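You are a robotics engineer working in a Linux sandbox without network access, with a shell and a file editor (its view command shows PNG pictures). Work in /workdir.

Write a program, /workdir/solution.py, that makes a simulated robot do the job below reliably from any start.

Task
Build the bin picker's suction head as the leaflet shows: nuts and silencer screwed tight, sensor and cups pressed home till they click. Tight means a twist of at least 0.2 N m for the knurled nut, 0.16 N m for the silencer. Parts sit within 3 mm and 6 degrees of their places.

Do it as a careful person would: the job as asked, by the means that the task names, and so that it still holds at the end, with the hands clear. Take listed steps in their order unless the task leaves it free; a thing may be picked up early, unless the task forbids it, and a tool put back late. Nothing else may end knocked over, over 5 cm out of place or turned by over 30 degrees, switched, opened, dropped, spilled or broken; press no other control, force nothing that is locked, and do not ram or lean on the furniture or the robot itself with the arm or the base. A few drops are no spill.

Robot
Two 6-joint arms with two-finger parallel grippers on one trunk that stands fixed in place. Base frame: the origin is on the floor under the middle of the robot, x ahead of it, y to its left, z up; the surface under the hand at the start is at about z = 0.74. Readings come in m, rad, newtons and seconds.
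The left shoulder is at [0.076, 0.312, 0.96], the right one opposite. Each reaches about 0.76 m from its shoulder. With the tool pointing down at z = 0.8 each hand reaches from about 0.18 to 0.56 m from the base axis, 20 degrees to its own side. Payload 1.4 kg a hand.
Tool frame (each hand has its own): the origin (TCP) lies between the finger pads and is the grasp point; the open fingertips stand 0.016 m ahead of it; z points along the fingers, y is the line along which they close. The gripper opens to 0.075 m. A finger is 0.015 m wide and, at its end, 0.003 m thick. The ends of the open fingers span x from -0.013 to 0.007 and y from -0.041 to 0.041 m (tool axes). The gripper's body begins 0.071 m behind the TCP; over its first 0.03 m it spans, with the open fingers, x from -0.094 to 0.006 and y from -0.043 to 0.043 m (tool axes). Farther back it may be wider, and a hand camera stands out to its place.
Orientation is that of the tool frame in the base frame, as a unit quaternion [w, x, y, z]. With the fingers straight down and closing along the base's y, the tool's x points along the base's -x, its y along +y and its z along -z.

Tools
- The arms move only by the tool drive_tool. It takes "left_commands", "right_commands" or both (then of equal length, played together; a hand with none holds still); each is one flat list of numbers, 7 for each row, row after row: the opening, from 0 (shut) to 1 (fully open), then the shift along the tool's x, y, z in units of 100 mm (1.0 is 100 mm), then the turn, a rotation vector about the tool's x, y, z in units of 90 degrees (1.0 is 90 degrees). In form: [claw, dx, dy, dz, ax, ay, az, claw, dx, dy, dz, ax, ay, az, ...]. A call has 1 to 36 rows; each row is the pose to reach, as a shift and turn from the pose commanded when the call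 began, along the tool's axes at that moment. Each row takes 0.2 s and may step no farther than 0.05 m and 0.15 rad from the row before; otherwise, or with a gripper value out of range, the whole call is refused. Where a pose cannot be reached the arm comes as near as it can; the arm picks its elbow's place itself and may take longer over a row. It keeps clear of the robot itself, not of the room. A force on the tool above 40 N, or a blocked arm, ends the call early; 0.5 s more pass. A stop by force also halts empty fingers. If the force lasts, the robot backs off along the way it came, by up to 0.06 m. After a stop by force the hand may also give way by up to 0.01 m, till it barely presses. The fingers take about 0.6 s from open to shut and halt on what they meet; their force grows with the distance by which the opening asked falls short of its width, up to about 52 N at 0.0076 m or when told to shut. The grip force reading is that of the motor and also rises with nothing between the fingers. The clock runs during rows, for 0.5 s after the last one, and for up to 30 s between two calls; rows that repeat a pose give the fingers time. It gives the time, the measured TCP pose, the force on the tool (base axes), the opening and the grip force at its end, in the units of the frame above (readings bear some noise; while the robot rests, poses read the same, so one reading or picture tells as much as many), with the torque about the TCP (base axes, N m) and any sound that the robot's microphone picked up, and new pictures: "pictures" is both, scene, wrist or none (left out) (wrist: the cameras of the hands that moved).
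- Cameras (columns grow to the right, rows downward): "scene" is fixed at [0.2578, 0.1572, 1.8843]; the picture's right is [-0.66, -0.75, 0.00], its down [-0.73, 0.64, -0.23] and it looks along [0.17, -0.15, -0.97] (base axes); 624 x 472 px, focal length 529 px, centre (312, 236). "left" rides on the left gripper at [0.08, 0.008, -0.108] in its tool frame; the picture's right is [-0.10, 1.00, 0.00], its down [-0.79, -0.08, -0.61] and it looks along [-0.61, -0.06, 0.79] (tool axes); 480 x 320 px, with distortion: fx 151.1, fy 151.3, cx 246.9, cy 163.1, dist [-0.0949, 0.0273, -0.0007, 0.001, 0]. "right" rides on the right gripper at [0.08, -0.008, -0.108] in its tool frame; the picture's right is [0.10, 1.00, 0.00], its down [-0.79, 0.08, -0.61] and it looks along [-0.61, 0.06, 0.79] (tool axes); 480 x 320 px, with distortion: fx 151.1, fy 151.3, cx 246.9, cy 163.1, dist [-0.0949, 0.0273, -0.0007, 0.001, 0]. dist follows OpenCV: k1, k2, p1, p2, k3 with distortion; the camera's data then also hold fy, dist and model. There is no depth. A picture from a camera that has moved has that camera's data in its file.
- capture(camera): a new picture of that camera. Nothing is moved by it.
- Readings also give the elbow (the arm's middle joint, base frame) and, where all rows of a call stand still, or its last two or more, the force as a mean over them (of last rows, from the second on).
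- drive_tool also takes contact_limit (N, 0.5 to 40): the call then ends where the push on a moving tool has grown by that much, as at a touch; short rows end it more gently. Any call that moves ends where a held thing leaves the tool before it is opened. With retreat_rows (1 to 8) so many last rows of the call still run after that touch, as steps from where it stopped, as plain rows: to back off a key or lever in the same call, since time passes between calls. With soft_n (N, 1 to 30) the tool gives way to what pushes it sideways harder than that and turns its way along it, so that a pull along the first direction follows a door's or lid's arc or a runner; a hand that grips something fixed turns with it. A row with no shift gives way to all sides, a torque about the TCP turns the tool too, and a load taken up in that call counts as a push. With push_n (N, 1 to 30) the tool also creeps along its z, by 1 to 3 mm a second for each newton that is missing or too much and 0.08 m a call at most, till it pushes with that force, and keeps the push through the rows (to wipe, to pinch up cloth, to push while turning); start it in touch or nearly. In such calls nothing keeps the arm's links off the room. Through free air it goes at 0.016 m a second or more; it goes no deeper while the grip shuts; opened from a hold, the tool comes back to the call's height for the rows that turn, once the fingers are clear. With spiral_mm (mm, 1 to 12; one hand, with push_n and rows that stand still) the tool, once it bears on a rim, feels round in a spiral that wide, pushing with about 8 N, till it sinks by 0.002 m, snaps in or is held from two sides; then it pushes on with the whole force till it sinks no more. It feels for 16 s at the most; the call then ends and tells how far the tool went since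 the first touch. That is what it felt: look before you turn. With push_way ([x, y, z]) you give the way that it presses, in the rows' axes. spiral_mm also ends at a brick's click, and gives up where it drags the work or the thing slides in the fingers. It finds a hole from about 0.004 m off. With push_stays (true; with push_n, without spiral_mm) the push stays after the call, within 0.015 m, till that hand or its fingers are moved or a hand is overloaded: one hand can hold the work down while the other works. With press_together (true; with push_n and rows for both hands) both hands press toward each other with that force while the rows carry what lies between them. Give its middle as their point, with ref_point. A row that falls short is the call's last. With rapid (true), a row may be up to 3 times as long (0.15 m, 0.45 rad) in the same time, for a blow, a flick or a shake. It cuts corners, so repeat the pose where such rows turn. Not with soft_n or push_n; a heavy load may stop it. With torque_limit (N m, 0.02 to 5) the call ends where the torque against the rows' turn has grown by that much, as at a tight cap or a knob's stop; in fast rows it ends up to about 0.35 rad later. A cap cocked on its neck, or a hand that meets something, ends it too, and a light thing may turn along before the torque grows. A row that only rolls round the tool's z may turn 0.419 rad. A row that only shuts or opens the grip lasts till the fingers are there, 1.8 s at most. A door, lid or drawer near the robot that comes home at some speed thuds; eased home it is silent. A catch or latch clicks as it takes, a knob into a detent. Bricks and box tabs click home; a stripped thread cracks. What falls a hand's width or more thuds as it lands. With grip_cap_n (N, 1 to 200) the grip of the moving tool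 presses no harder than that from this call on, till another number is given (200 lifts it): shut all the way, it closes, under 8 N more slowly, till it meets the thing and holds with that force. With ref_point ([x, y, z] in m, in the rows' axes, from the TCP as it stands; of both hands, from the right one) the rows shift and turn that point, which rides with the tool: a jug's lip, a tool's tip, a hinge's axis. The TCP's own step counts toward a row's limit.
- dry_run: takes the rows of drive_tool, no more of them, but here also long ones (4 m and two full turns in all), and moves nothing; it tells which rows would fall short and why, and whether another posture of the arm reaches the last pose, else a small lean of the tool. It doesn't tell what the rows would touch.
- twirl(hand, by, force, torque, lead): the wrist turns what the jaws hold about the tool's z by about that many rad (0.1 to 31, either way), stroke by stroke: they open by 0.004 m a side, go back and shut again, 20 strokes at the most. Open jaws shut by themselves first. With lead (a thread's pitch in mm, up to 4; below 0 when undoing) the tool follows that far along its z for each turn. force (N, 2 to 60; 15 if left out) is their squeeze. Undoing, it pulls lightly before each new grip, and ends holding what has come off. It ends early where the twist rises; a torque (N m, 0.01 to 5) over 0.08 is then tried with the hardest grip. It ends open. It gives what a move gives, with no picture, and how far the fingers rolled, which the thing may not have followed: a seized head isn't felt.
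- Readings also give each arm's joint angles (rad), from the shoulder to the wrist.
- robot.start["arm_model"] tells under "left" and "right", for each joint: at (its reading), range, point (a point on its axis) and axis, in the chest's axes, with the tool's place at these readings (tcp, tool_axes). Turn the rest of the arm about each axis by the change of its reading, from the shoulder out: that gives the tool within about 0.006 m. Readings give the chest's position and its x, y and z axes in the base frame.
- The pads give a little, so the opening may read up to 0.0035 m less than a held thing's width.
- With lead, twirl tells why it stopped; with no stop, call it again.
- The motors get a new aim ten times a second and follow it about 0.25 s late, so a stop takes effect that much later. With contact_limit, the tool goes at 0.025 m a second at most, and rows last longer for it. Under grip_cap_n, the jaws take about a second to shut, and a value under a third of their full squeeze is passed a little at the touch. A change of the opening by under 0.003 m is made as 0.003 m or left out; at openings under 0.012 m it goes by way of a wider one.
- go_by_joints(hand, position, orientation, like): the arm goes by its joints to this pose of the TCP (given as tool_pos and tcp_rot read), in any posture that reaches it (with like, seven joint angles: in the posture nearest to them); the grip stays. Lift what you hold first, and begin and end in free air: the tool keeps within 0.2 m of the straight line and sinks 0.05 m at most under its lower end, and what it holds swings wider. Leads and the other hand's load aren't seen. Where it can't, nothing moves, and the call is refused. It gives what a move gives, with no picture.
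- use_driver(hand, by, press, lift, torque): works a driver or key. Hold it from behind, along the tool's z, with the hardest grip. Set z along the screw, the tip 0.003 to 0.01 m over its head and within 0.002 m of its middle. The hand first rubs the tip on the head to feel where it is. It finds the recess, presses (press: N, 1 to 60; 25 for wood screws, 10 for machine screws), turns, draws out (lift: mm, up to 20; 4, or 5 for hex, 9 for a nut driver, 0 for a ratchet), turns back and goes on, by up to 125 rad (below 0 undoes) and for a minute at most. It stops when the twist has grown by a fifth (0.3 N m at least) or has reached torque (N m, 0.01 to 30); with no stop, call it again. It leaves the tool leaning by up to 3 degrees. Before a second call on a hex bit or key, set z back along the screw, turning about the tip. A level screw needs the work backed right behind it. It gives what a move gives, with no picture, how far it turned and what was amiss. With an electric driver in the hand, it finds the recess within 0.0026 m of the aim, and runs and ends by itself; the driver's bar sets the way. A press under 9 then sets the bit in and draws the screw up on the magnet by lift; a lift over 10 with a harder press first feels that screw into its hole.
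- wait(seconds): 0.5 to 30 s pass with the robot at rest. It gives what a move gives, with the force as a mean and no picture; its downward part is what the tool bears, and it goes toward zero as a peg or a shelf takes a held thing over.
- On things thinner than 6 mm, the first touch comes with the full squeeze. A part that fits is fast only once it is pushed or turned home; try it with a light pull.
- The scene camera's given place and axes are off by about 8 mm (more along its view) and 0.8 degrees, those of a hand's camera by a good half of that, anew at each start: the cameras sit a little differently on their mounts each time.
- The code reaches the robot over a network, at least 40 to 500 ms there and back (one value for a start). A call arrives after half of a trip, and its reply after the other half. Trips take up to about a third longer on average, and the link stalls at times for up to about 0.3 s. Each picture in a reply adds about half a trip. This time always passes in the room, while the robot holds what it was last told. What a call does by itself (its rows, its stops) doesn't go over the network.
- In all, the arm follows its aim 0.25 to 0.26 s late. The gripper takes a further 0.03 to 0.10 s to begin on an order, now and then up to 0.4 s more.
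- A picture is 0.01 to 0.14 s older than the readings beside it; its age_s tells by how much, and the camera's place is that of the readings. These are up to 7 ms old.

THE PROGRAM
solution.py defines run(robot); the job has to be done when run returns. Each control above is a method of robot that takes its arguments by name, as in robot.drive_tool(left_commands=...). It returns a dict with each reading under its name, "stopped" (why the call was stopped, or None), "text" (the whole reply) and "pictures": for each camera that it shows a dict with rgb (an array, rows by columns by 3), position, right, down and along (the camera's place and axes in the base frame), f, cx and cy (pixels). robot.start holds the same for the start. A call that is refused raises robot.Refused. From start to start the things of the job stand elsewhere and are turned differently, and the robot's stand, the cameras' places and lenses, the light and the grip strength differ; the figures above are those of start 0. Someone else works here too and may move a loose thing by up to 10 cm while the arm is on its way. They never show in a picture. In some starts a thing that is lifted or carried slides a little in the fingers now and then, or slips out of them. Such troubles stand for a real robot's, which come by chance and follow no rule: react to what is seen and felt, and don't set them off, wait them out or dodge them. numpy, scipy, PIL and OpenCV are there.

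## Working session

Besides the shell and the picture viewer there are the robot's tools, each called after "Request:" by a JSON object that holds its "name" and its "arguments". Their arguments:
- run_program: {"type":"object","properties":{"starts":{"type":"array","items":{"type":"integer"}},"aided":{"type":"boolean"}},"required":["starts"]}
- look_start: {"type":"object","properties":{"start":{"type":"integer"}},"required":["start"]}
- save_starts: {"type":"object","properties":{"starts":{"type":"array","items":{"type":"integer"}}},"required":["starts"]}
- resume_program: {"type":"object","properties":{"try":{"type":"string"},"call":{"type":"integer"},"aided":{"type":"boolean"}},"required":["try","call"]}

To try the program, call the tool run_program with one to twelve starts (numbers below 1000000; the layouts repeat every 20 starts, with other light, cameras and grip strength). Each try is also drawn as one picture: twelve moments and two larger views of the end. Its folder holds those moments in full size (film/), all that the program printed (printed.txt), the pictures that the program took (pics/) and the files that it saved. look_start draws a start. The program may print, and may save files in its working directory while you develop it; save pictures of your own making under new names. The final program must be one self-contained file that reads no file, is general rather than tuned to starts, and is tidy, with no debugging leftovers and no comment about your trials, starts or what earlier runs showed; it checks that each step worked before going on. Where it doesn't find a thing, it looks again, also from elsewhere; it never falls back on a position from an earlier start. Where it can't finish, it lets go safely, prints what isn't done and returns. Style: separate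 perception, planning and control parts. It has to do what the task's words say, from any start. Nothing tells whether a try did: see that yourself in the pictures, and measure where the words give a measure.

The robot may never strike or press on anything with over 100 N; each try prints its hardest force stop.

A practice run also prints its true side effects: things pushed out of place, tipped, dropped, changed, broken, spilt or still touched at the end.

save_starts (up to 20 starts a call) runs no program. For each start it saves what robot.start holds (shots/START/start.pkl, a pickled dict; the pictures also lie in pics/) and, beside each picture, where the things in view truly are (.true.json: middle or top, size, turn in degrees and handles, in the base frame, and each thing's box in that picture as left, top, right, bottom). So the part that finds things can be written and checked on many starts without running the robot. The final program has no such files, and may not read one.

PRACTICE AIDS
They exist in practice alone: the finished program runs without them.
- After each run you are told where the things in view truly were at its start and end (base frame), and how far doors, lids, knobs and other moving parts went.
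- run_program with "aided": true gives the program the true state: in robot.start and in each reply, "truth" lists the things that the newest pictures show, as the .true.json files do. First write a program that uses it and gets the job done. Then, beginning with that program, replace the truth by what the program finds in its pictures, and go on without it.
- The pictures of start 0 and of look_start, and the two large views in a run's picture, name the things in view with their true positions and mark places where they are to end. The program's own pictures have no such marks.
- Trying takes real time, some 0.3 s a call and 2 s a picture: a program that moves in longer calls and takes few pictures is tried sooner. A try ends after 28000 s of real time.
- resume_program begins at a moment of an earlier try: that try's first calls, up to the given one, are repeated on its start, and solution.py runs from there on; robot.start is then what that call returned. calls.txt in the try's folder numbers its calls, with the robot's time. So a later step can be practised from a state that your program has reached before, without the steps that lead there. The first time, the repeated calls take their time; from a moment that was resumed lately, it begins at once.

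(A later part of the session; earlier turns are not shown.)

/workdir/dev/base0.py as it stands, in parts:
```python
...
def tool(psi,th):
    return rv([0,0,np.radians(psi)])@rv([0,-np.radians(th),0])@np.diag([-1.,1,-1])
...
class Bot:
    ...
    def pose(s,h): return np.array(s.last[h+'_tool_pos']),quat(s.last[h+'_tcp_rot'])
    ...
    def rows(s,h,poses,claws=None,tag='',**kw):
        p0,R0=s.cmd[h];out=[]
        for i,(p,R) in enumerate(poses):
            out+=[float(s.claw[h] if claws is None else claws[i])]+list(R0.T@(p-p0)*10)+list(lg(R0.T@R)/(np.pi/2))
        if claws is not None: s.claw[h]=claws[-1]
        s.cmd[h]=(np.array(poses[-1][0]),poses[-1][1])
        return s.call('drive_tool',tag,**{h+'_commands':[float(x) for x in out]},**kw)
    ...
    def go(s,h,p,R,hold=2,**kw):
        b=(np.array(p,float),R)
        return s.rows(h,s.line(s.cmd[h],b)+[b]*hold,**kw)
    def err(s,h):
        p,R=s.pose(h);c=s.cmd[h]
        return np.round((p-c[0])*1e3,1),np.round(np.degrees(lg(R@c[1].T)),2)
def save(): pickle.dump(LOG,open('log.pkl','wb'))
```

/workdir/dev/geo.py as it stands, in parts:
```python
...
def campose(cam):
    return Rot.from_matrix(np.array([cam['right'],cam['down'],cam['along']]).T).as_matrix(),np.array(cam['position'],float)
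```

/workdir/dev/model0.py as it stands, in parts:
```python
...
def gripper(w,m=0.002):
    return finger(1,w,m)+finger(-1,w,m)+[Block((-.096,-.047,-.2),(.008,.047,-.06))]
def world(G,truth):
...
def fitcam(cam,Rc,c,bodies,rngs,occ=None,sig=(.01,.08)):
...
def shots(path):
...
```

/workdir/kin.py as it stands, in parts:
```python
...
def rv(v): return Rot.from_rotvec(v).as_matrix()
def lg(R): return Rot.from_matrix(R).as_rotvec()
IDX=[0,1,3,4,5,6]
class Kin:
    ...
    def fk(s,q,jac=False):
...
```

```bash
cd /workdir/dev; cat > kcal.py <<'E'
from model0 import *
import sys;sys.path.insert(0,'..')
from kin import Kin,IDX
G,S=pickle.load(open('S1.pkl','rb'))
L=pickle.load(open('../runs/003_start10/log.pkl','rb'));st=L[0][2]
for h in('right','left'):
    K=Kin(st['arm_model'][h],np.array(st['chest position']))
    Sh=[s for s in S if s['h']==h and s['e']<.4]
    for s in Sh:
        s['q6']=s['q'][IDX];p,R,J,P=K.fk(s['q6'],True);s['J']=J
        s['fkerr']=np.r_[(p-s['p'])*1e3,np.degrees(lg(R@s['R'].T))]
        # gravity moment arms
        ax=J[3:].T
        masses=[(1.3,(P[1]+P[2])/2,2),(1.0,(P[2]+P[3])/2,3),(.5,P[3],3),(.4,P[4],4),(.9,p+R@[-.044,0,-.11],6)]
        s['g']=np.array([sum(np.cross(c-P[j],[0,0,-9.8*m])@ax[j] for m,c,k in masses if j<k) for j in range(6)])
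    print('fk err',np.abs([s['fkerr'] for s in Sh]).max(0))
    def pred(s,x,mode):
        dq=x[:6]+(x[12:18]*s['g'] if mode else 0)
        p0,R0=K.fk(s['q6']);p,R=K.fk(s['q6']+dq)
        Rc,c=campose(s['cam']);Rm=s['R'].T@Rc;cm=s['R'].T@(c-s['p'])
        p=p+s['p']-p0
        return R@R0.T@s['R']@Rm@rv(x[9:12]),p+R@R0.T@s['R']@(cm+x[6:9])
    for mode in(0,1):
        def res(x):
            r=[]
            for s in Sh:
                R,c=pred(s,x,mode);r+=list((s['fit'][1]-c)*1e3)+list(np.degrees(lg(s['fit'][0]@R.T))*3)
            return np.r_[r,x[:6]/.1,x[6:9]/.01,x[9:12]/.01,x[12:]/.02]
        o=least_squares(res,np.zeros(18))
        print(h,mode,'dq',np.degrees(o.x[:6]).round(2),'mount',(o.x[6:9]*1e3).round(1),np.degrees(o.x[9:12]).round(2),'g',np.degrees(o.x[12:]).round(2))
        r=o.fun[:-18].reshape(-1,6)/[1,1,1,3,3,3];print(' rms',r.std(0))
    prev=None
    for s,e in zip(Sh,r):
        dq=np.linalg.solve(s['J'],np.r_[e[:3]/1e3+np.cross(np.radians(e[3:]),s['p']-s['fit'][1]),np.radians(e[3:])])
        print(s['i'],e.round(2),np.degrees(dq).round(2),None if prev is None else np.sign(s['q6']-prev).astype(int),s['g'].round(2));prev=s['q6']
E
python3 kcal.py;  cd ..; python3 -c "
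import cv2,numpy as np
cv2.imwrite('v/c.png',np.vstack([cv2.imread(f'v/{f}.png')[a:b,300:1800] for f,a,b in(('o8r',780,1150),('o4r',650,1150),('o26l',550,1000),('o24l',650,1000))]))"
```

```text
fk err [0.7751 0.6703 0.7252 0.1055 0.2177 0.1409]
right 0 dq [-0.18 -0.32  0.81 -3.26 -1.3  -3.59] mount [ 6.2  0.9 -7.5] [-0.15  0.15  0.05] g [0. 0. 0. 0. 0. 0.]
 rms [0.8048 1.327  2.0327 0.3547 0.2432 0.1766]
right 1 dq [-0.15 -3.35  1.97 -3.72 -1.22 -3.56] mount [ 6.2  0.6 -3.2] [0.03 0.23 0.11] g [ 0.    0.17 -0.1   0.84  0.06 -0.  ]
 rms [0.7249 1.3159 1.32   0.2862 0.2814 0.1744]
2 [ 0.69 -0.49  0.48  0.29  0.35 -0.18] [-0.21  0.37 -0.47  0.45 -0.28  0.07] None [0.   7.99 6.19 0.64 0.   0.  ]
3 [-1.49 -1.26 -1.79  0.57 -0.22 -0.33] [-0.34 -0.32  0.84 -0.68 -0.59 -0.02] [-1  1 -1  1  1 -1] [ 0.   12.34  5.66  0.16  0.    0.  ]
4 [ 0.84 -2.56  0.29  0.38  0.26 -0.23] [-0.51  0.31 -0.53  0.48 -0.45 -0.13] [ 1 -1  1 -1 -1  1] [ 0.   10.23  5.55  0.63  0.    0.  ]
5 [ 0.49  0.31  1.08  0.04  0.06 -0.1 ] [ 0.   -0.03 -0.28  0.34  0.01  0.11] [ 1 -1  1 -1 -1 -1] [0.   9.01 5.36 0.94 0.04 0.  ]
6 [-0.12  1.13  1.4  -0.12  0.11 -0.17] [ 0.17 -0.08 -0.25  0.43  0.27  0.24] [ 1  1 -1 -1 -1 -1] [0.   9.46 5.18 0.93 0.06 0.  ]
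7 [-0.51 -1.42  0.76  0.18 -0.13  0.07] [-0.19 -0.33  0.34 -0.18 -0.26 -0.16] [-1  1 -1  1  1  1] [ 0.   12.2   6.28  0.75 -0.02  0.  ]
8 [-1.05 -2.08  1.36  0.2  -0.45 -0.01] [-0.29 -0.71  0.86 -0.59 -0.3  -0.17] [-1  1 -1 -1 -1 -1] [ 0.   12.88  6.12  0.75 -0.    0.  ]
9 [-0.25  0.63 -0.32  0.16  0.06 -0.16] [ 0.01  0.01  0.04 -0.04 -0.1   0.22] [ 1 -1 -1  1 -1 -1] [ 0.   11.68  6.27  0.63  0.02  0.  ]
10 [-1.11  0.51  0.38 -0.03 -0.12 -0.01] [ 0.11 -0.38  0.58 -0.31  0.11  0.08] [ 1  1 -1 -1  1  1] [ 0.   13.4   6.41  0.75 -0.    0.  ]
11 [-0.6  -0.26  0.13 -0.1  -0.22  0.01] [ 0.05 -0.37  0.63 -0.41  0.18 -0.06] [ 1  1 -1 -1  1  1] [ 0.   13.63  6.52  0.85 -0.01  0.  ]
12 [-0.44 -0.04  0.66 -0.18 -0.34  0.01] [ 0.09 -0.35  0.49 -0.35  0.31 -0.12] [ 1  1  1 -1 -1 -1] [ 0.   13.72  6.57  0.96 -0.    0.  ]
13 [-0.18  0.14  0.67 -0.27 -0.46  0.29] [ 0.17 -0.28  0.41 -0.35  0.26 -0.43] [ 1  1 -1 -1  1  1] [ 0.   14.14  6.73  1.13 -0.01  0.  ]
14 [-0.24 -0.    0.75 -0.33 -0.43  0.33] [ 0.17 -0.27  0.39 -0.25  0.24 -0.5 ] [ 1  1 -1 -1  0  1] [ 0.   14.65  6.79  1.17 -0.    0.  ]
15 [-1.79  2.43 -2.51 -0.35  0.2   0.07] [ 0.39  0.3   0.12 -0.03  0.26  0.25] [-1 -1 -1  1  1  1] [ 0.   13.27  6.24  0.62 -0.04  0.  ]
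16 [-0.09  1.83 -3.01 -0.46  0.39 -0.14] [ 0.18  0.92 -0.72  0.41  0.2   0.29] [-1 -1  1 -1 -1  1] [ 0.   12.54  5.88  0.41 -0.02  0.  ]
fk err [0.4927 0.4014 0.5354 0.1134 0.1035 0.1563]
left 0 dq [ 0.1   0.74 -0.72  1.73  0.45 -0.02] mount [ 1.1  2.5 -1.6] [-0.85  0.04  0.01] g [0. 0. 0. 0. 0. 0.]
 rms [0.6773 1.2188 0.6481 0.1759 0.1265 0.1283]
left 1 dq [ 0.1   1.21 -1.21  1.7   0.42 -0.03] mount [ 1.3  2.4 -1.6] [-0.87  0.07  0.03] g [-0.   -0.03  0.07  0.14 -0.18  0.  ]
 rms [0.7065 1.192  0.5761 0.1714 0.1249 0.1287]
19 [-0.16  0.36  0.77 -0.15  0.14  0.12] [-0.12  0.09 -0.26  0.35 -0.1   0.03] None [ 0.    8.5   6.18  0.62  0.04 -0.  ]
20 [ 1.52  0.23  0.14 -0.33  0.05 -0.01] [-0.01  0.5  -0.94  0.57 -0.3  -0.02] [ 1  1 -1  1  1  1] [ 0.   12.76  5.72  0.15  0.    0.  ]
21 [-0.39 -0.52 -0.54 -0.22 -0.05  0.14] [-0.02 -0.03  0.17 -0.17 -0.16  0.2 ] [ 1 -1  1 -1 -1  1] [ 0.    9.87  5.42  0.74  0.03 -0.  ]
22 [-0.14  0.35 -1.04  0.07 -0.23  0.27] [-0.08  0.03  0.26 -0.54  0.16  0.13] [ 1 -1  1 -1 -1 -1] [ 0.    8.96  5.17  0.9   0.09 -0.  ]
23 [ 0.06 -2.44  0.34 -0.24 -0.   -0.18] [ 0.28 -0.08  0.04  0.05 -0.17  0.19] [-1  1 -1  1  1  1] [ 0.   12.19  6.28  0.75  0.03 -0.  ]
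24 [ 0.99 -2.78 -0.26 -0.17  0.12 -0.1 ] [ 0.32  0.23 -0.34  0.24 -0.04  0.26] [-1  1 -1 -1 -1 -1] [ 0.   13.16  6.22  0.75  0.04 -0.  ]
25 [-0.35  1.32 -0.08  0.02 -0.14  0.15] [-0.2  -0.15  0.23 -0.21  0.   -0.05] [ 1 -1  1  1 -1 -1] [ 0.   11.41  6.23  0.6   0.06 -0.  ]
26 [ 0.78  0.04  1.05 -0.04  0.13  0.04] [-0.04  0.4  -0.94  0.66 -0.06  0.01] [ 1  1 -1  1  1  1] [ 0.   13.66  6.22  0.53  0.   -0.  ]
27 [0.21 0.36 0.33 0.09 0.05 0.04] [-0.04  0.08 -0.2   0.19  0.06 -0.03] [ 1 -1  1 -1  1  1] [ 0.   13.02  6.37  0.74 -0.   -0.  ]
28 [ 0.86  0.98 -0.61  0.16 -0.1   0.11] [-0.11  0.12 -0.07 -0.08  0.15 -0.11] [ 1 -1  1 -1 -1 -1] [ 0.   12.9   6.41  0.95  0.   -0.  ]
29 [ 1.17  1.65 -0.82  0.25 -0.17  0.02] [-0.15  0.08  0.06 -0.16  0.14 -0.29] [ 1  1 -1 -1  1  1] [ 0.   13.57  6.57  1.05 -0.01 -0.  ]
30 [-1.1   0.24 -0.21  0.13 -0.17 -0.11] [ 0.1  -0.35  0.59 -0.33  0.18 -0.07] [-1 -1  1  1  1  1] [ 0.   11.51  6.3   0.63 -0.02 -0.  ]
31 [ 0.   -0.1   0.4   0.15 -0.13 -0.02] [ 0.05 -0.07 -0.    0.02  0.2  -0.  ] [-1  1  1 -1 -1 -1] [ 0.   11.08  5.43  0.4  -0.01 -0.  ]
32 [-0.32  0.15  0.16 -0.13 -0.19 -0.2 ] [ 0.05 -0.19  0.17 -0.2  -0.04 -0.15] [-1 -1 -1  1 -1  1] [ 0.   10.85  5.81  0.15 -0.   -0.  ]
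```

View /workdir/v/c.png

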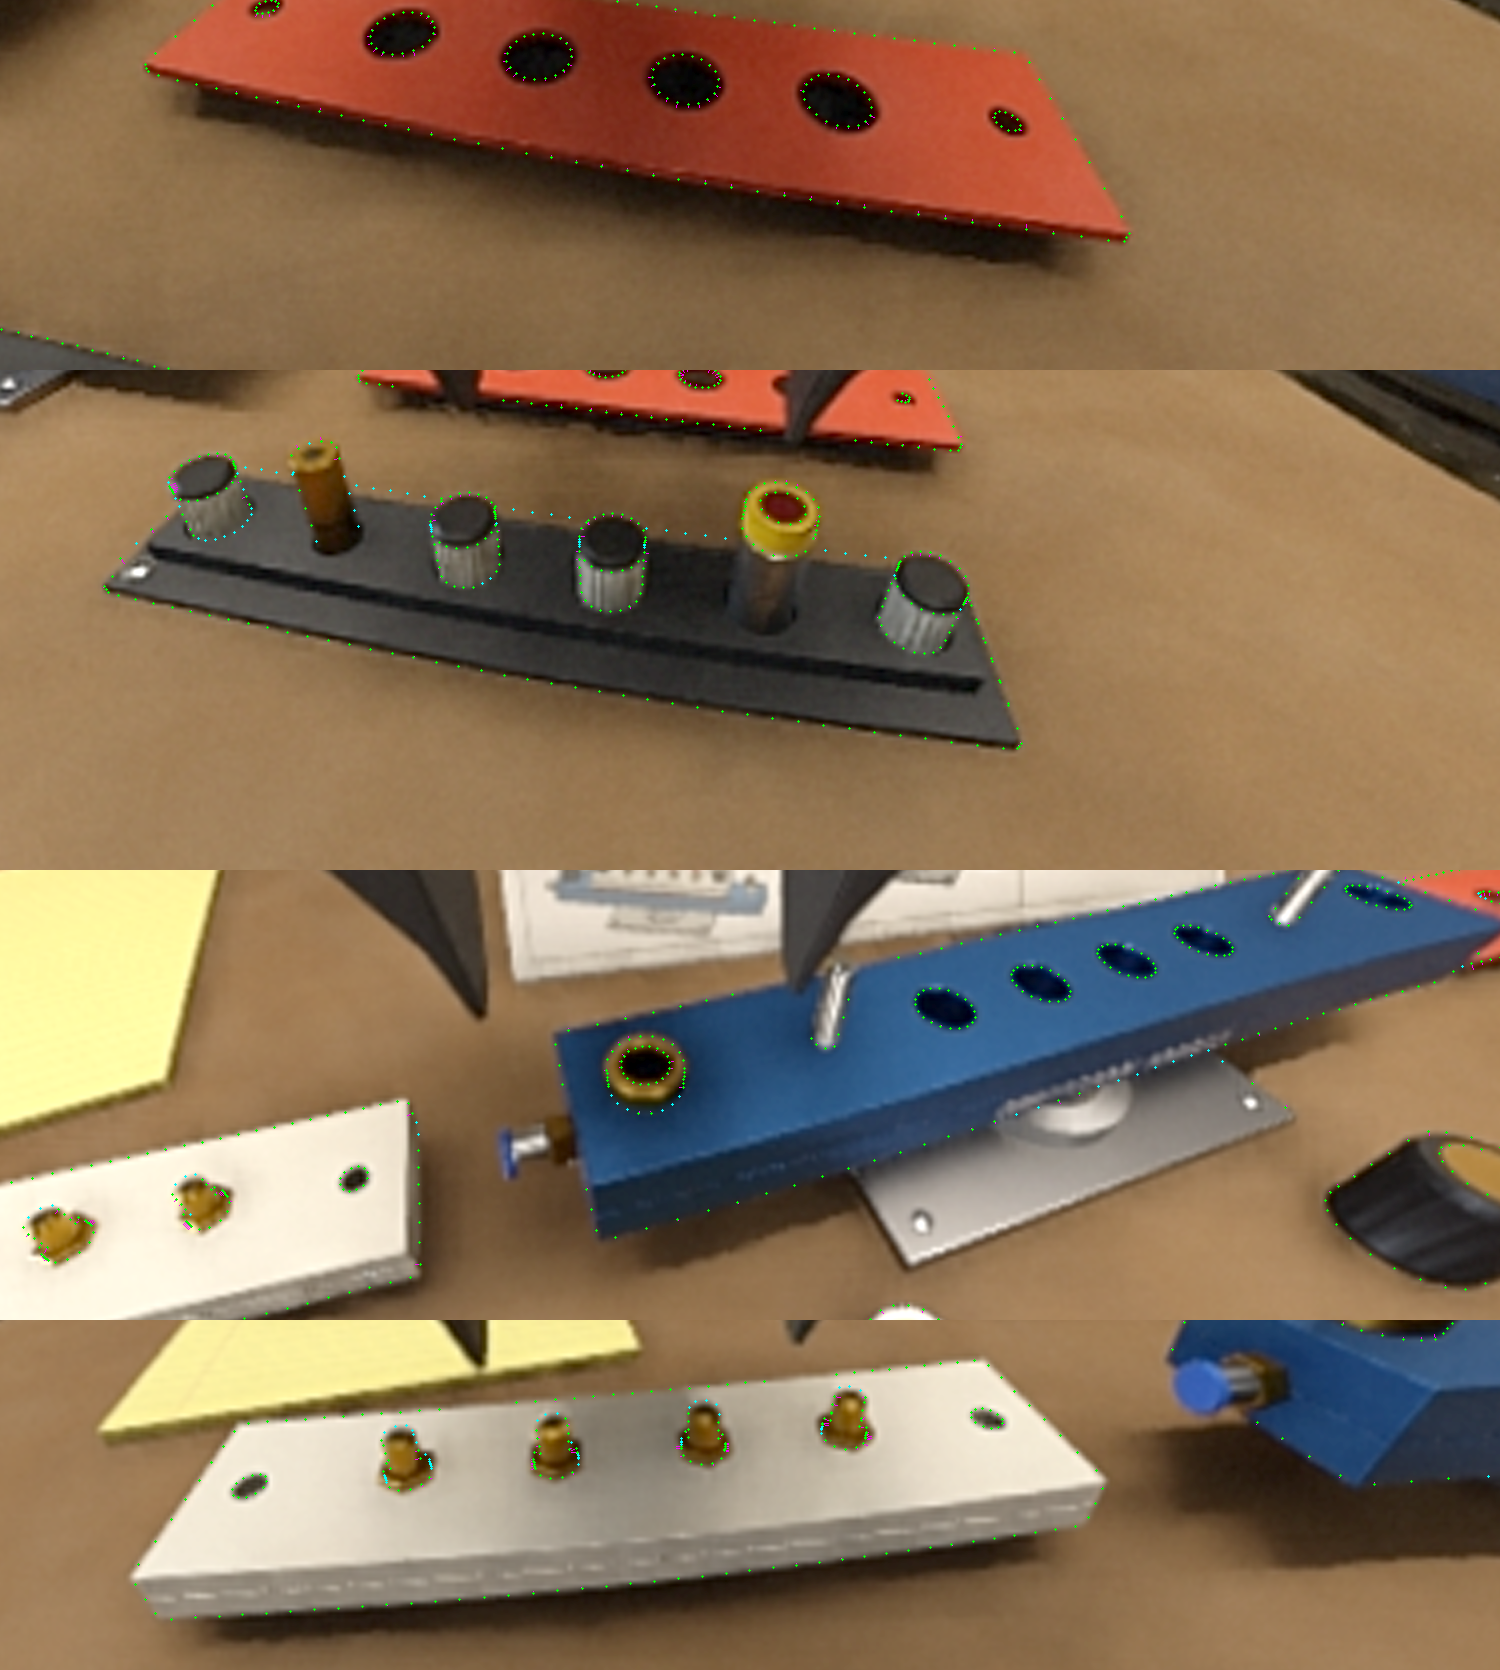

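```bash
cd /workdir; cat > dev/x2.py <<'E'
def run(robot):
    b=Bot(robot);h='right'
    try:
        b.go('left',[0.3,0.42,0.98],tool(0,0))
        p0=np.array([0.566,0.03,0.845]);R=tool(30,36)
        b.go(h,p0+[-.05,-.05,.06],R)
        b.go(h,p0,R,pictures='wrist',tag='a')
        az=np.arctan2(.33,.506);rad=np.array([np.cos(az),np.sin(az),0]);tan=np.array([-rad[1],rad[0],0]);Z=np.array([0,0,1.])
        for nm,d in(('tan',tan),('rad',rad),('z',Z)):
            for k in [1.5,3,4.5,6,4.5,3,1.5,0,-1.5,-3,-4.5,-6,-4.5,-3,-1.5,0]:
                b.go(h,p0+d*k/1e3,R,hold=1,pictures='wrist',tag=nm)
        rng=np.random.default_rng(0)
        for t in range(10):
            p=p0+rng.uniform(-.006,.006,3)+[0,0,.004]
            ps=[]
            per=1 if t<5 else 2
            for k in range(8):
                a=(1-k/8)*(-1)**k
                ps+=[(p+a*(.005*tan+.006*Z),rv(a*np.radians(1.0)*(Z+rad*.5+tan*1.0))@R)]*per
            b.rows(h,ps+[(p,R)]*2,pictures='wrist',tag='dith')
        # stiffness on the table
        for th,x in((30,.50),(0,.42)):
            R=tool(35,th);p=np.array([x,-.08 if th else -.1,.80])
            p=np.array([.44,-.08,.80]) if th else np.array([.36,-.2,.80])
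            b.claw[h]=0;b.go(h,p+[0,0,.08],R);b.go(h,p,R,pictures='wrist',tag='pre')
            for z in np.arange(.765,.69,-.005):
                r=b.go(h,[p[0],p[1],z],R,hold=2,tag='press',pictures='wrist' if round(z*1000)%20==0 else 'none')
                print(round(z,3),*b.err(h),r[h+'_tool_pos'],r[h+'_mean force'] if h+'_mean force' in r else None,r[h+'_moment'],r['stopped'])
                if r['stopped'] or abs(r[h+'_wrist_force'][2])>24: break
            b.go(h,p,R,tag='up');print(*b.err(h))
            r=b.go(h,[p[0],p[1],.73],R,hold=0,contact_limit=4,tag='touch');print(r['text'][:100],r['stopped'],r[h+'_tool_pos'],r[h+'_wrist_force'])
            c=b.cmd[h];r=b.rows(h,[(c[0]+[0,0,.03],R)]*3);print(r[h+'_tool_pos'],r[h+'_tcp_rot'])
            b.cmd[h]=b.pose(h)
    finally: save()
E
cat dev/base0.py dev/x2.py > solution.py
```

```text
(no output)
```

Request:
{"name": "run_program", "arguments": {"starts": [15]}}

```text
start 15: the program ran to its end; ended at 137 s after 92 calls; force stops 0; side effects: none; picture: runs/004_start15/film.png
truly, at the start (base frame, m): filter cartridge middle [0.476, -0.18, 0.757], turned -90.0 degrees; filter cartridge middle [0.476, -0.264, 0.757], turned -90.0 degrees; filter cartridge middle [0.476, -0.306, 0.757], turned -90.0 degrees; filter cartridge middle [0.476, -0.39, 0.757], turned -90.0 degrees; ejector nozzle middle [0.476, -0.222, 0.764], turned -90.0 degrees; gasket middle [0.581, -0.305, 0.756], turned -90.0 degrees; cup plate middle [0.581, 0.405, 0.769], turned -90.0 degrees; knurled nut middle [0.501, 0.071, 0.748], turned -74.0 degrees; knurled nut middle [0.447, 0.198, 0.748], turned -97.0 degrees; silencer middle [0.409, 0.03, 0.758], turned -78.0 degrees; proximity sensor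 middle [0.476, -0.348, 0.766], turned -90.0 degrees; large suction cup middle [0.476, 0.478, 0.763], turned -90.0 degrees; small suction cup middle [0.476, 0.416, 0.763], turned -90.0 degrees; small suction cup middle [0.476, 0.292, 0.763], turned -90.0 degrees; large suction cup middle [0.476, 0.354, 0.763], turned -90.0 degrees
truly, at the end (base frame, m): filter cartridge middle [0.476, -0.18, 0.757], turned -90.0 degrees; filter cartridge middle [0.476, -0.264, 0.757], turned -90.0 degrees; filter cartridge middle [0.476, -0.306, 0.757], turned -90.0 degrees; filter cartridge middle [0.476, -0.39, 0.757], turned -90.0 degrees; ejector nozzle middle [0.476, -0.222, 0.764], turned -90.0 degrees; gasket middle [0.581, -0.305, 0.756], turned -90.0 degrees; cup plate middle [0.581, 0.405, 0.769], turned -90.0 degrees; knurled nut middle [0.501, 0.071, 0.748], turned -74.0 degrees; knurled nut middle [0.447, 0.198, 0.748], turned -97.0 degrees; silencer middle [0.409, 0.03, 0.758], turned -78.0 degrees; proximity sensor middle [0.476, -0.348, 0.766], turned -90.0 degrees; large suction cup middle [0.476, 0.478, 0.763], turned -90.0 degrees; small suction cup middle [0.476, 0.416, 0.763], turned -90.0 degrees; small suction cup middle [0.476, 0.292, 0.763], turned -90.0 degrees; large suction cup middle [0.476, 0.354, 0.763], turned -90.0 degrees
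, 0.16, 0.01] None
0.735 [ 1.2  0.7 26.3] [ 0.04 -0.13  0.06] [0.4412, -0.0793, 0.7613] [-9.93, -5.63, 18.54] [-0.21, 0.2, -0.01] None
0.73 [ 1.3  0.5 30.8] [ 0.04 -0.13  0.06] [0.4413, -0.0795, 0.7608] [-9.74, -5.35, 21.76] [-0.27, 0.2, -0.02] None
0.725 [ 1.   0.8 35.4] [ 0.04 -0.13  0.06] [0.441, -0.0792, 0.7604] [-10.89, -6.31, 24.77] [-0.27, 0.3, -0.03] None
[ 0.2  1.1 -0.2] [-0.06  0.19  0.09]
time_s: 111.3
left_tool_pos: [0.2992, 0.4207, 0.9799]
left_tcp_rot: [-0.001, -0.001, 1.0, 0.002]
lef stopped in row 2 (right hand): the force on the tool changed by as much as was asked; the commanded pose now lies on the row's line, as far along as the tool got [0.439, -0.0792, 0.7774] [0.2, -1.2, -0.7]
[0.4387, -0.0806, 0.8062] [0.245, -0.291, 0.921, 0.078]
0.765 [2.9 2.7 5. ] [ 0.32 -0.62  0.02] [0.3629, -0.1973, 0.77] [-1.52, -0.54, 1.66] [0.0, 0.03, 0.05] None
0.76 [3.1 2.4 3. ] [ 0.25 -0.4  -0.09] [0.3631, -0.1976, 0.763] [-0.22, 0.15, 1.41] [0.02, 0.05, 0.01] None
0.755 [3.  2.4 4.7] [ 0.32 -0.62 -0.09] [0.363, -0.1976, 0.7597] [-0.02, 0.26, 0.89] [0.02, -0.01, 0.01] None
0.75 [2.8 2.2 4.1] [ 0.25 -0.4  -0.09] [0.3628, -0.1978, 0.7541] [-0.61, 0.35, 2.56] [0.01, -0.04, -0.02] None
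0.745 [2.8 1.9 8.7] [ 0.28 -0.51 -0.09] [0.3628, -0.1981, 0.7537] [0.39, 0.1, 5.31] [0.04, -0.04, 0.0] None
0.74 [ 3.   2.1 13.2] [ 0.28 -0.51 -0.09] [0.363, -0.1979, 0.7532] [-2.07, -0.46, 8.43] [0.02, 0.01, 0.01] None
0.735 [ 2.9  2.2 17.7] [ 0.28 -0.51 -0.09] [0.3629, -0.1978, 0.7527] [-2.37, -0.61, 10.91] [0.09, 0.02, 0.01] None
0.73 [ 3.   2.4 22.2] [ 0.18 -0.18 -0.09] [0.363, -0.1976, 0.7522] [-2.93, -1.14, 14.12] [0.03, 0.01, 0.03] None
0.725 [ 3.1  2.1 26.6] [ 0.03 -0.11 -0.09] [0.3631, -0.1979, 0.7516] [-3.2, -0.26, 16.73] [0.05, 0.01, 0.03] None
0.72 [ 3.2  2.1 31.1] [ 0.11  0.03 -0.09] [0.3632, -0.1979, 0.7511] [-3.07, -0.44, 19.43] [0.04, 0.02, -0.01] None
0.715 [ 3.2  2.2 35.4] [-0.03  0.11 -0.09] [0.3632, -0.1978, 0.7504] [-3.22, -0.58, 22.29] [0.05, 0.03, 0.03] None
0.71 [ 3.2  2.4 40. ] [-0.07  0.22 -0.09] [0.3632, -0.1976, 0.75] [-3.23, -0.68, 24.75] [0.08, 0.06, 0.05] None
[-0.6 -0.3 -2.6] [ 0.03 -0.11 -0.09]
time_s: 135.5
left_tool_pos: [0.2993, 0.4207, 0.9799]
left_tcp_rot: [-0.001, -0.001, 1.0, 0.002]
lef stopped in row 2 (right hand): the force on the tool changed by as much as was asked; the commanded pose now lies on the row's line, as far along as the tool got [0.3631, -0.1993, 0.7656] [0.2, 0.7, 0.5]
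[0.3619, -0.2001, 0.7959] [0.001, -0.3, 0.954, 0.0]
```

```bash
cd /workdir/dev; head -9 ../runs/004_start15/printed.txt; cat > an2.py <<'E'
from model0 import *
import json
G,_=pickle.load(open('S1.pkl','rb'));G.update(r2w=.015,r2z=.012,gh=.0105,gs=.0048,bw=.05,bl=.075)
L,S=shots('../runs/004_start15/log.pkl')
truth=json.load(open('../shots/15/pics/000_scene.true.json'))['things']
B=list(world(G,truth).values())
az=np.arctan2(.33,.506);A=np.array([[-np.sin(az),np.cos(az),0],[np.cos(az),np.sin(az),0],[0,0,1]]);p0=np.array([0.566,0.03,0.845])
E=None
for s in S[2:]:
    Rc,c=campose(s['cam']);tag=L[s['i']][0].split(':')[1]
    occ=(gripper(s['w'],0.005),Rc.T@s['R'],Rc.T@(s['p']-c))
    R,t,M,e=fitcam(s['cam'],Rc if E is None else Rc@E[0],c if E is None else c+E[1],B,[16,12,8,5,3,2,2] if E is None or tag=='pre' else [4,2,1.5],occ)
    E=(Rc.T@R,t-c);s['fit']=(R,t);s['occ']=occ
    tp=t+R@occ[2];cm=s['cmd']['right']
    print(s['i'],tag,'cmd',(A@(cm[0]-p0)*1e3).round(1),'read-cmd',(A@(s['p']-cm[0])*1e3).round(1),'true-read',(A@(tp-s['p'])*1e3).round(1),(A@np.degrees(lg(R@Rc.T))).round(2),(A@np.degrees(lg(s['R']@cm[1].T))).round(1),round(e,2))
pickle.dump(S[2:],open('S2.pkl','wb'))
E
python3 an2.py
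```

```text
0.765 [1.7 0.6 2.7] [ 0.07 -0.5  -0.07] [0.4417, -0.0794, 0.7677] [-0.5, -0.13, 2.22] [-0.03, 0.01, -0.03] None
0.76 [1.  0.6 4.2] [ 0.07 -0.5  -0.07] [0.441, -0.0794, 0.7642] [-1.99, -1.37, 4.02] [-0.03, -0.03, 0.01] None
0.755 [1.2 0.3 8.7] [ 0.12 -0.37  0.07] [0.4412, -0.0797, 0.7637] [-2.47, -1.57, 5.87] [-0.04, 0.03, -0.01] None
0.75 [ 1.1  0.7 13. ] [ 0.12 -0.37  0.07] [0.4411, -0.0793, 0.763] [-5.0, -2.89, 9.36] [-0.05, 0.05, 0.01] None
0.745 [ 0.9  1.  17.5] [ 0.06 -0.27  0.19] [0.4409, -0.079, 0.7625] [-6.85, -3.93, 11.82] [-0.11, 0.15, 0.0] None
0.74 [ 0.9  0.8 22.1] [ 0.06 -0.27  0.19] [0.4409, -0.0792, 0.7621] [-7.25, -4.17, 15.26] [-0.11, 0.16, 0.01] None
0.735 [ 1.2  0.7 26.3] [ 0.04 -0.13  0.06] [0.4412, -0.0793, 0.7613] [-9.93, -5.63, 18.54] [-0.21, 0.2, -0.01] None
0.73 [ 1.3  0.5 30.8] [ 0.04 -0.13  0.06] [0.4413, -0.0795, 0.7608] [-9.74, -5.35, 21.76] [-0.27, 0.2, -0.02] None
0.725 [ 1.   0.8 35.4] [ 0.04 -0.13  0.06] [0.441, -0.0792, 0.7604] [-10.89, -6.31, 24.77] [-0.27, 0.3, -0.03] None
3 a cmd [0. 0. 0.] read-cmd [-1.1  0.6  2.5] true-read [ -3.7  -5.1 -12.7] [ 4.11 -0.46 -1.2 ] [-0.2 -0.2  0.4] 0.26
4 tan cmd [ 1.5 -0.   0. ] read-cmd [-1.8  0.5 -0.1] true-read [ -3.9  -5.2 -13.1] [ 4.22 -0.42 -1.18] [-0.1 -0.2 -0. ] 0.23
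5 tan cmd [ 3. -0.  0.] read-cmd [-2.1 -1.3 -2.6] true-read [ -3.7  -5.4 -13. ] [ 4.2  -0.46 -1.17] [ 0.2 -0.2  0. ] 0.23
6 tan cmd [ 4.5 -0.   0. ] read-cmd [-1.5 -1.3 -2.3] true-read [ -3.8  -5.2 -12.8] [ 4.21 -0.47 -1.2 ] [ 0.2 -0.1  0.2] 0.22
7 tan cmd [ 6. -0.  0.] read-cmd [-1.4 -1.  -2.1] true-read [ -3.9  -5.3 -12.9] [ 4.19 -0.51 -1.2 ] [ 0.2 -0.2  0. ] 0.25
8 tan cmd [ 4.5 -0.   0. ] read-cmd [-0.5 -1.1 -1.9] true-read [ -3.1  -5.  -13.1] [ 4.22 -0.46 -1.13] [ 0.1 -0.2 -0.1] 0.25
9 tan cmd [ 3. -0.  0.] read-cmd [-0.4 -1.1 -2.3] true-read [ -1.9  -5.1 -12.9] [ 4.16 -0.5  -1.01] [ 0.1 -0.1 -0.1] 0.25
10 tan cmd [ 1.5 -0.   0. ] read-cmd [ 0.2 -0.3 -1.5] true-read [ -1.2  -5.1 -12.6] [ 4.12 -0.5  -1.04] [ 0.  -0.2 -0.2] 0.25
11 tan cmd [0. 0. 0.] read-cmd [0.5 1.2 1. ] true-read [ -1.1  -5.1 -13.1] [ 4.2  -0.49 -1.  ] [-0.3 -0.2 -0.2] 0.23
12 tan cmd [-1.5  0.   0. ] read-cmd [1.1 1.3 0.6] true-read [ -1.1  -5.4 -12.8] [ 4.22 -0.49 -1.04] [-0.3 -0.2 -0.2] 0.23
13 tan cmd [-3.  0.  0.] read-cmd [0.9 2.1 2.8] true-read [ -1.3  -5.2 -12.7] [ 4.16 -0.47 -1.06] [-0.4 -0.3 -0.3] 0.21
14 tan cmd [-4.5  0.   0. ] read-cmd [1.2 2.3 3.1] true-read [ -1.   -5.3 -13.5] [ 4.3  -0.44 -1.02] [-0.4 -0.3 -0.3] 0.24
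15 tan cmd [-6.  0.  0.] read-cmd [0.1 1.3 0.8] true-read [ -1.4  -5.2 -12.8] [ 4.14 -0.44 -1.01] [-0.3 -0.3 -0.3] 0.22
16 tan cmd [-4.5  0.   0. ] read-cmd [-0.9  1.4  0.9] true-read [ -2.1  -5.1 -12.7] [ 4.13 -0.43 -1.06] [-0.3 -0.3 -0.3] 0.2
17 tan cmd [-3.  0.  0.] read-cmd [-1.6  1.5  1. ] true-read [ -2.5  -5.  -12.9] [ 4.14 -0.43 -1.11] [-0.3 -0.3 -0.2] 0.23
18 tan cmd [-1.5  0.   0. ] read-cmd [-2.1  1.3  0.4] true-read [ -3.7  -5.1 -12.8] [ 4.23 -0.41 -1.19] [-0.2 -0.3 -0.2] 0.23
19 tan cmd [0. 0. 0.] read-cmd [-0.8 -0.2 -1.5] true-read [ -3.8  -5.2 -13.1] [ 4.24 -0.42 -1.19] [ 0.1 -0.2  0. ] 0.25
20 rad cmd [-0.   1.5  0. ] read-cmd [-0.7 -1.  -1. ] true-read [ -3.8  -5.1 -13. ] [ 4.18 -0.42 -1.21] [-0.  -0.1 -0.1] 0.25
21 rad cmd [-0.  3.  0.] read-cmd [-1.   0.2  2.2] true-read [ -3.7  -5.3 -12.9] [ 4.15 -0.44 -1.21] [-0.5 -0.2 -0. ] 0.22
22 rad cmd [-0.   4.5  0. ] read-cmd [-1.   0.1  2.1] true-read [ -3.7  -5.3 -12.9] [ 4.19 -0.45 -1.23] [-0.5 -0.2 -0. ] 0.22
23 rad cmd [-0.  6.  0.] read-cmd [-0.7  0.9  2.1] true-read [ -3.4  -5.4 -12.6] [ 4.14 -0.44 -1.21] [-0.5 -0.2 -0. ] 0.22
24 rad cmd [-0.   4.5  0. ] read-cmd [-1.1  0.9 -1.1] true-read [ -2.9  -5.4 -13.4] [ 4.25 -0.41 -1.18] [-0.1 -0.2 -0. ] 0.23
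25 rad cmd [-0.  3.  0.] read-cmd [-1.6  0.5 -3.1] true-read [ -2.4  -5.4 -13.5] [ 4.2  -0.47 -1.1 ] [ 0.1 -0.2 -0.1] 0.25
26 rad cmd [-0.   1.5  0. ] read-cmd [-0.7 -0.5 -4.7] true-read [ -3.5  -5.3 -13.1] [ 4.25 -0.39 -1.15] [ 0.4 -0.1  0. ] 0.26
27 rad cmd [0. 0. 0.] read-cmd [-0.8 -0.5 -4.9] true-read [ -3.1  -5.5 -13.2] [ 4.23 -0.42 -1.16] [ 0.4 -0.1  0. ] 0.26
28 rad cmd [ 0.  -1.5  0. ] read-cmd [-0.9 -0.8 -5.4] true-read [ -3.   -5.3 -13.1] [ 4.2  -0.44 -1.16] [ 0.4 -0.1  0. ] 0.22
29 rad cmd [ 0. -3.  0.] read-cmd [-0.6 -0.3 -4.5] true-read [ -3.   -5.2 -13. ] [ 4.14 -0.46 -1.12] [ 0.4 -0.1  0. ] 0.24
30 rad cmd [ 0.  -4.5  0. ] read-cmd [-0.6 -0.1 -3.7] true-read [ -3.   -5.1 -13.2] [ 4.22 -0.45 -1.12] [ 0.4 -0.1  0. ] 0.26
31 rad cmd [ 0. -6.  0.] read-cmd [-2.4 -0.9 -4.2] true-read [ -1.1  -5.3 -12.8] [ 4.15 -0.46 -1.01] [ 0.4 -0.1 -0.1] 0.25
32 rad cmd [ 0.  -4.5  0. ] read-cmd [-1.3 -0.9 -2.4] true-read [ -2.7  -4.7 -12.4] [ 4.23 -0.43 -1.13] [ 0.1 -0.2 -0.1] 0.24
33 rad cmd [ 0. -3.  0.] read-cmd [-1.  -0.3  1.6] true-read [ -2.8  -5.  -12.8] [ 4.1  -0.48 -1.08] [-0.4 -0.2 -0.2] 0.23
34 rad cmd [ 0.  -1.5  0. ] read-cmd [-1.3 -0.2  1.6] true-read [ -2.6  -4.7 -12.6] [ 4.07 -0.45 -1.11] [-0.4 -0.2 -0.2] 0.25
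35 rad cmd [0. 0. 0.] read-cmd [-1.4  0.4  1.4] true-read [ -2.5  -5.  -12.7] [ 4.09 -0.46 -1.08] [-0.5 -0.1 -0.1] 0.24
36 z cmd [0.  0.  1.5] read-cmd [-1.   0.5  0.7] true-read [ -2.9  -4.9 -13. ] [ 4.19 -0.42 -1.12] [-0.5 -0.1 -0.1] 0.22
37 z cmd [0. 0. 3.] read-cmd [-0.8 -0.3  0.9] true-read [ -3.   -4.8 -12.8] [ 4.17 -0.43 -1.14] [-0.3 -0.2 -0.1] 0.23
38 z cmd [0.  0.  4.5] read-cmd [-0.7 -0.6  0. ] true-read [ -2.8  -4.8 -12.9] [ 4.19 -0.46 -1.17] [-0.1 -0.2 -0. ] 0.23
39 z cmd [0. 0. 6.] read-cmd [-0.7 -0.9 -1.5] true-read [ -3.1  -5.1 -13. ] [ 4.12 -0.48 -1.14] [-0.  -0.1 -0. ] 0.21
40 z cmd [0.  0.  4.5] read-cmd [-0.4  0.1  1.9] true-read [ -2.9  -5.1 -12.9] [ 4.14 -0.46 -1.13] [-0.3 -0.2 -0.1] 0.23
41 z cmd [0. 0. 3.] read-cmd [0.5 0.7 3. ] true-read [ -4.1  -5.1 -12.5] [ 4.11 -0.43 -1.2 ] [-0.4 -0.2 -0.1] 0.22
42 z cmd [0.  0.  1.5] read-cmd [-0.4  0.9  3.7] true-read [ -3.1  -5.  -12.7] [ 4.24 -0.42 -1.16] [-0.4 -0.2 -0.1] 0.22
43 z cmd [0. 0. 0.] read-cmd [-0.7  0.3  2.8] true-read [ -2.9  -5.  -12.9] [ 4.25 -0.41 -1.14] [-0.3 -0.2 -0.1] 0.22
44 z cmd [ 0.   0.  -1.5] read-cmd [-0.5  0.8  4.4] true-read [ -2.9  -5.  -12.7] [ 4.18 -0.44 -1.14] [-0.5 -0.2 -0.2] 0.24
45 z cmd [ 0.  0. -3.] read-cmd [-0.7  0.3  2.4] true-read [ -2.9  -4.9 -12.3] [ 4.09 -0.45 -1.12] [-0.3 -0.2 -0.1] 0.24
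46 z cmd [ 0.   0.  -4.5] read-cmd [-0.4  0.8  4.3] true-read [ -3.1  -5.4 -12.3] [ 4.16 -0.42 -1.17] [-0.4 -0.2 -0.1] 0.24
47 z cmd [ 0.  0. -6.] read-cmd [-0.4  0.6  2.7] true-read [ -3.2  -5.1 -12.5] [ 4.13 -0.45 -1.15] [-0.1 -0.2 -0. ] 0.23
48 z cmd [ 0.   0.  -4.5] read-cmd [ 0.2 -0.2  0.8] true-read [ -3.4  -4.9 -12.8] [ 4.18 -0.44 -1.18] [-0.  -0.1 -0. ] 0.23
49 z cmd [ 0.  0. -3.] read-cmd [0.  0.4 0.6] true-read [ -3.6  -4.9 -12.8] [ 4.15 -0.44 -1.17] [-0.3 -0.2 -0.1] 0.25
50 z cmd [ 0.   0.  -1.5] read-cmd [0.  1.6 2. ] true-read [ -3.5  -5.3 -12.7] [ 4.24 -0.43 -1.21] [-0.4 -0.1 -0. ] 0.23
51 z cmd [0. 0. 0.] read-cmd [0.1 1.1 0.8] true-read [ -3.4  -5.1 -12.7] [ 4.17 -0.45 -1.17] [-0.3 -0.2 -0.1] 0.23
52 dith cmd [-3.2 -0.1 -1.5] read-cmd [0.6 1.7 2.4] true-read [ -1.3  -5.2 -12.8] [ 4.14 -0.43 -1.01] [-0.2  0.   0.1] 0.23
53 dith cmd [ 6.3 -2.8  9. ] read-cmd [-0.4 -1.1 -0.4] true-read [ -3.2  -5.3 -12.8] [ 4.17 -0.55 -1.18] [ 0.2 -0.1  0.1] 0.23
54 dith cmd [1.6 2.6 4.5] read-cmd [-1.1  0.4 -1.6] true-read [ -1.7  -5.3 -13. ] [ 4.15 -0.51 -1.06] [ 0.1 -0.2  0.2] 0.24
55 dith cmd [ 0.3  6.4 -2. ] read-cmd [0.2 0.  1.6] true-read [ -1.5  -5.7 -13.1] [ 4.16 -0.51 -1.07] [0.  0.1 0. ] 0.21
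56 dith cmd [-7.   0.5  6.8] read-cmd [-0.4 -1.2 -2.2] true-read [ -1.5  -5.2 -12.8] [ 4.19 -0.43 -1.06] [-0.  -0.1 -0.1] 0.21
57 dith cmd [ 5.8 -0.9  4.5] read-cmd [-1.2 -0.9 -3.5] true-read [ -2.8  -5.3 -13.1] [ 4.22 -0.51 -1.13] [ 0.2 -0.2  0. ] 0.22
58 dith cmd [ 0.5 -2.5 -1.7] read-cmd [-1.3 -0.9 -1.7] true-read [ -1.8  -4.9 -12.9] [ 4.23 -0.44 -1.06] [-0.  -0.1 -0.1] 0.24
59 dith cmd [ 4.2 -2.7  5.8] read-cmd [-1.   0.3 -1.2] true-read [ -2.9  -5.1 -12.9] [ 4.27 -0.45 -1.14] [0.  0.1 0. ] 0.24
60 dith cmd [-1.9  0.4 10. ] read-cmd [-0.  -0.5 -2.6] true-read [ -1.5  -5.4 -13. ] [ 4.14 -0.47 -0.99] [0.2 0.  0.1] 0.23
61 dith cmd [-1.3  6.   5.8] read-cmd [-0.7 -0.1 -2.3] true-read [ -2.   -5.7 -13. ] [ 4.16 -0.48 -1.08] [-0. -0. -0.] 0.22
63 pre cmd [ -23.3 -165.6  -45. ] read-cmd [-1.3  1.9  2.9] true-read [-0.8 -5.9 -9.3] [ 4.2  -0.28 -1.11] [-0.4 -0.1  0.1] 0.24
65 press cmd [ -23.3 -165.6  -85. ] read-cmd [-0.   1.2  4.2] true-read [-2.1 -5.8 -8.7] [ 4.05 -0.34 -1.26] [-0.5 -0.2 -0.1] 0.23
69 press cmd [ -23.3 -165.6 -105. ] read-cmd [ 0.2  1.2 22.1] true-read [-2.3 -5.8 -6.5] [ 3.96 -0.34 -1.23] [-0.3 -0.1  0.2] 0.23
77 pre cmd [ -80.1 -298.2  -45. ] read-cmd [0.9 3.8 5.6] true-read [ 0.9 -5.2  0.6] [ 3.79 -0.13 -0.78] [-0.6  0.1  0. ] 0.24
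79 press cmd [ -80.1 -298.2  -85. ] read-cmd [0.3 3.9 3. ] true-read [ 1.7 -5.4  1. ] [ 3.88 -0.13 -0.88] [-0.5 -0.  -0.1] 0.22
83 press cmd [ -80.1 -298.2 -105. ] read-cmd [ 0.1  3.7 13.2] true-read [ 2.1 -6.   2. ] [ 4.   -0.13 -0.85] [-0.6 -0.  -0.1] 0.21
87 press cmd [ -80.1 -298.2 -125. ] read-cmd [ 0.   3.8 31.1] true-read [ 2.1 -5.9  4.1] [ 3.98 -0.16 -0.82] [-0.   0.1 -0.1] 0.21
```

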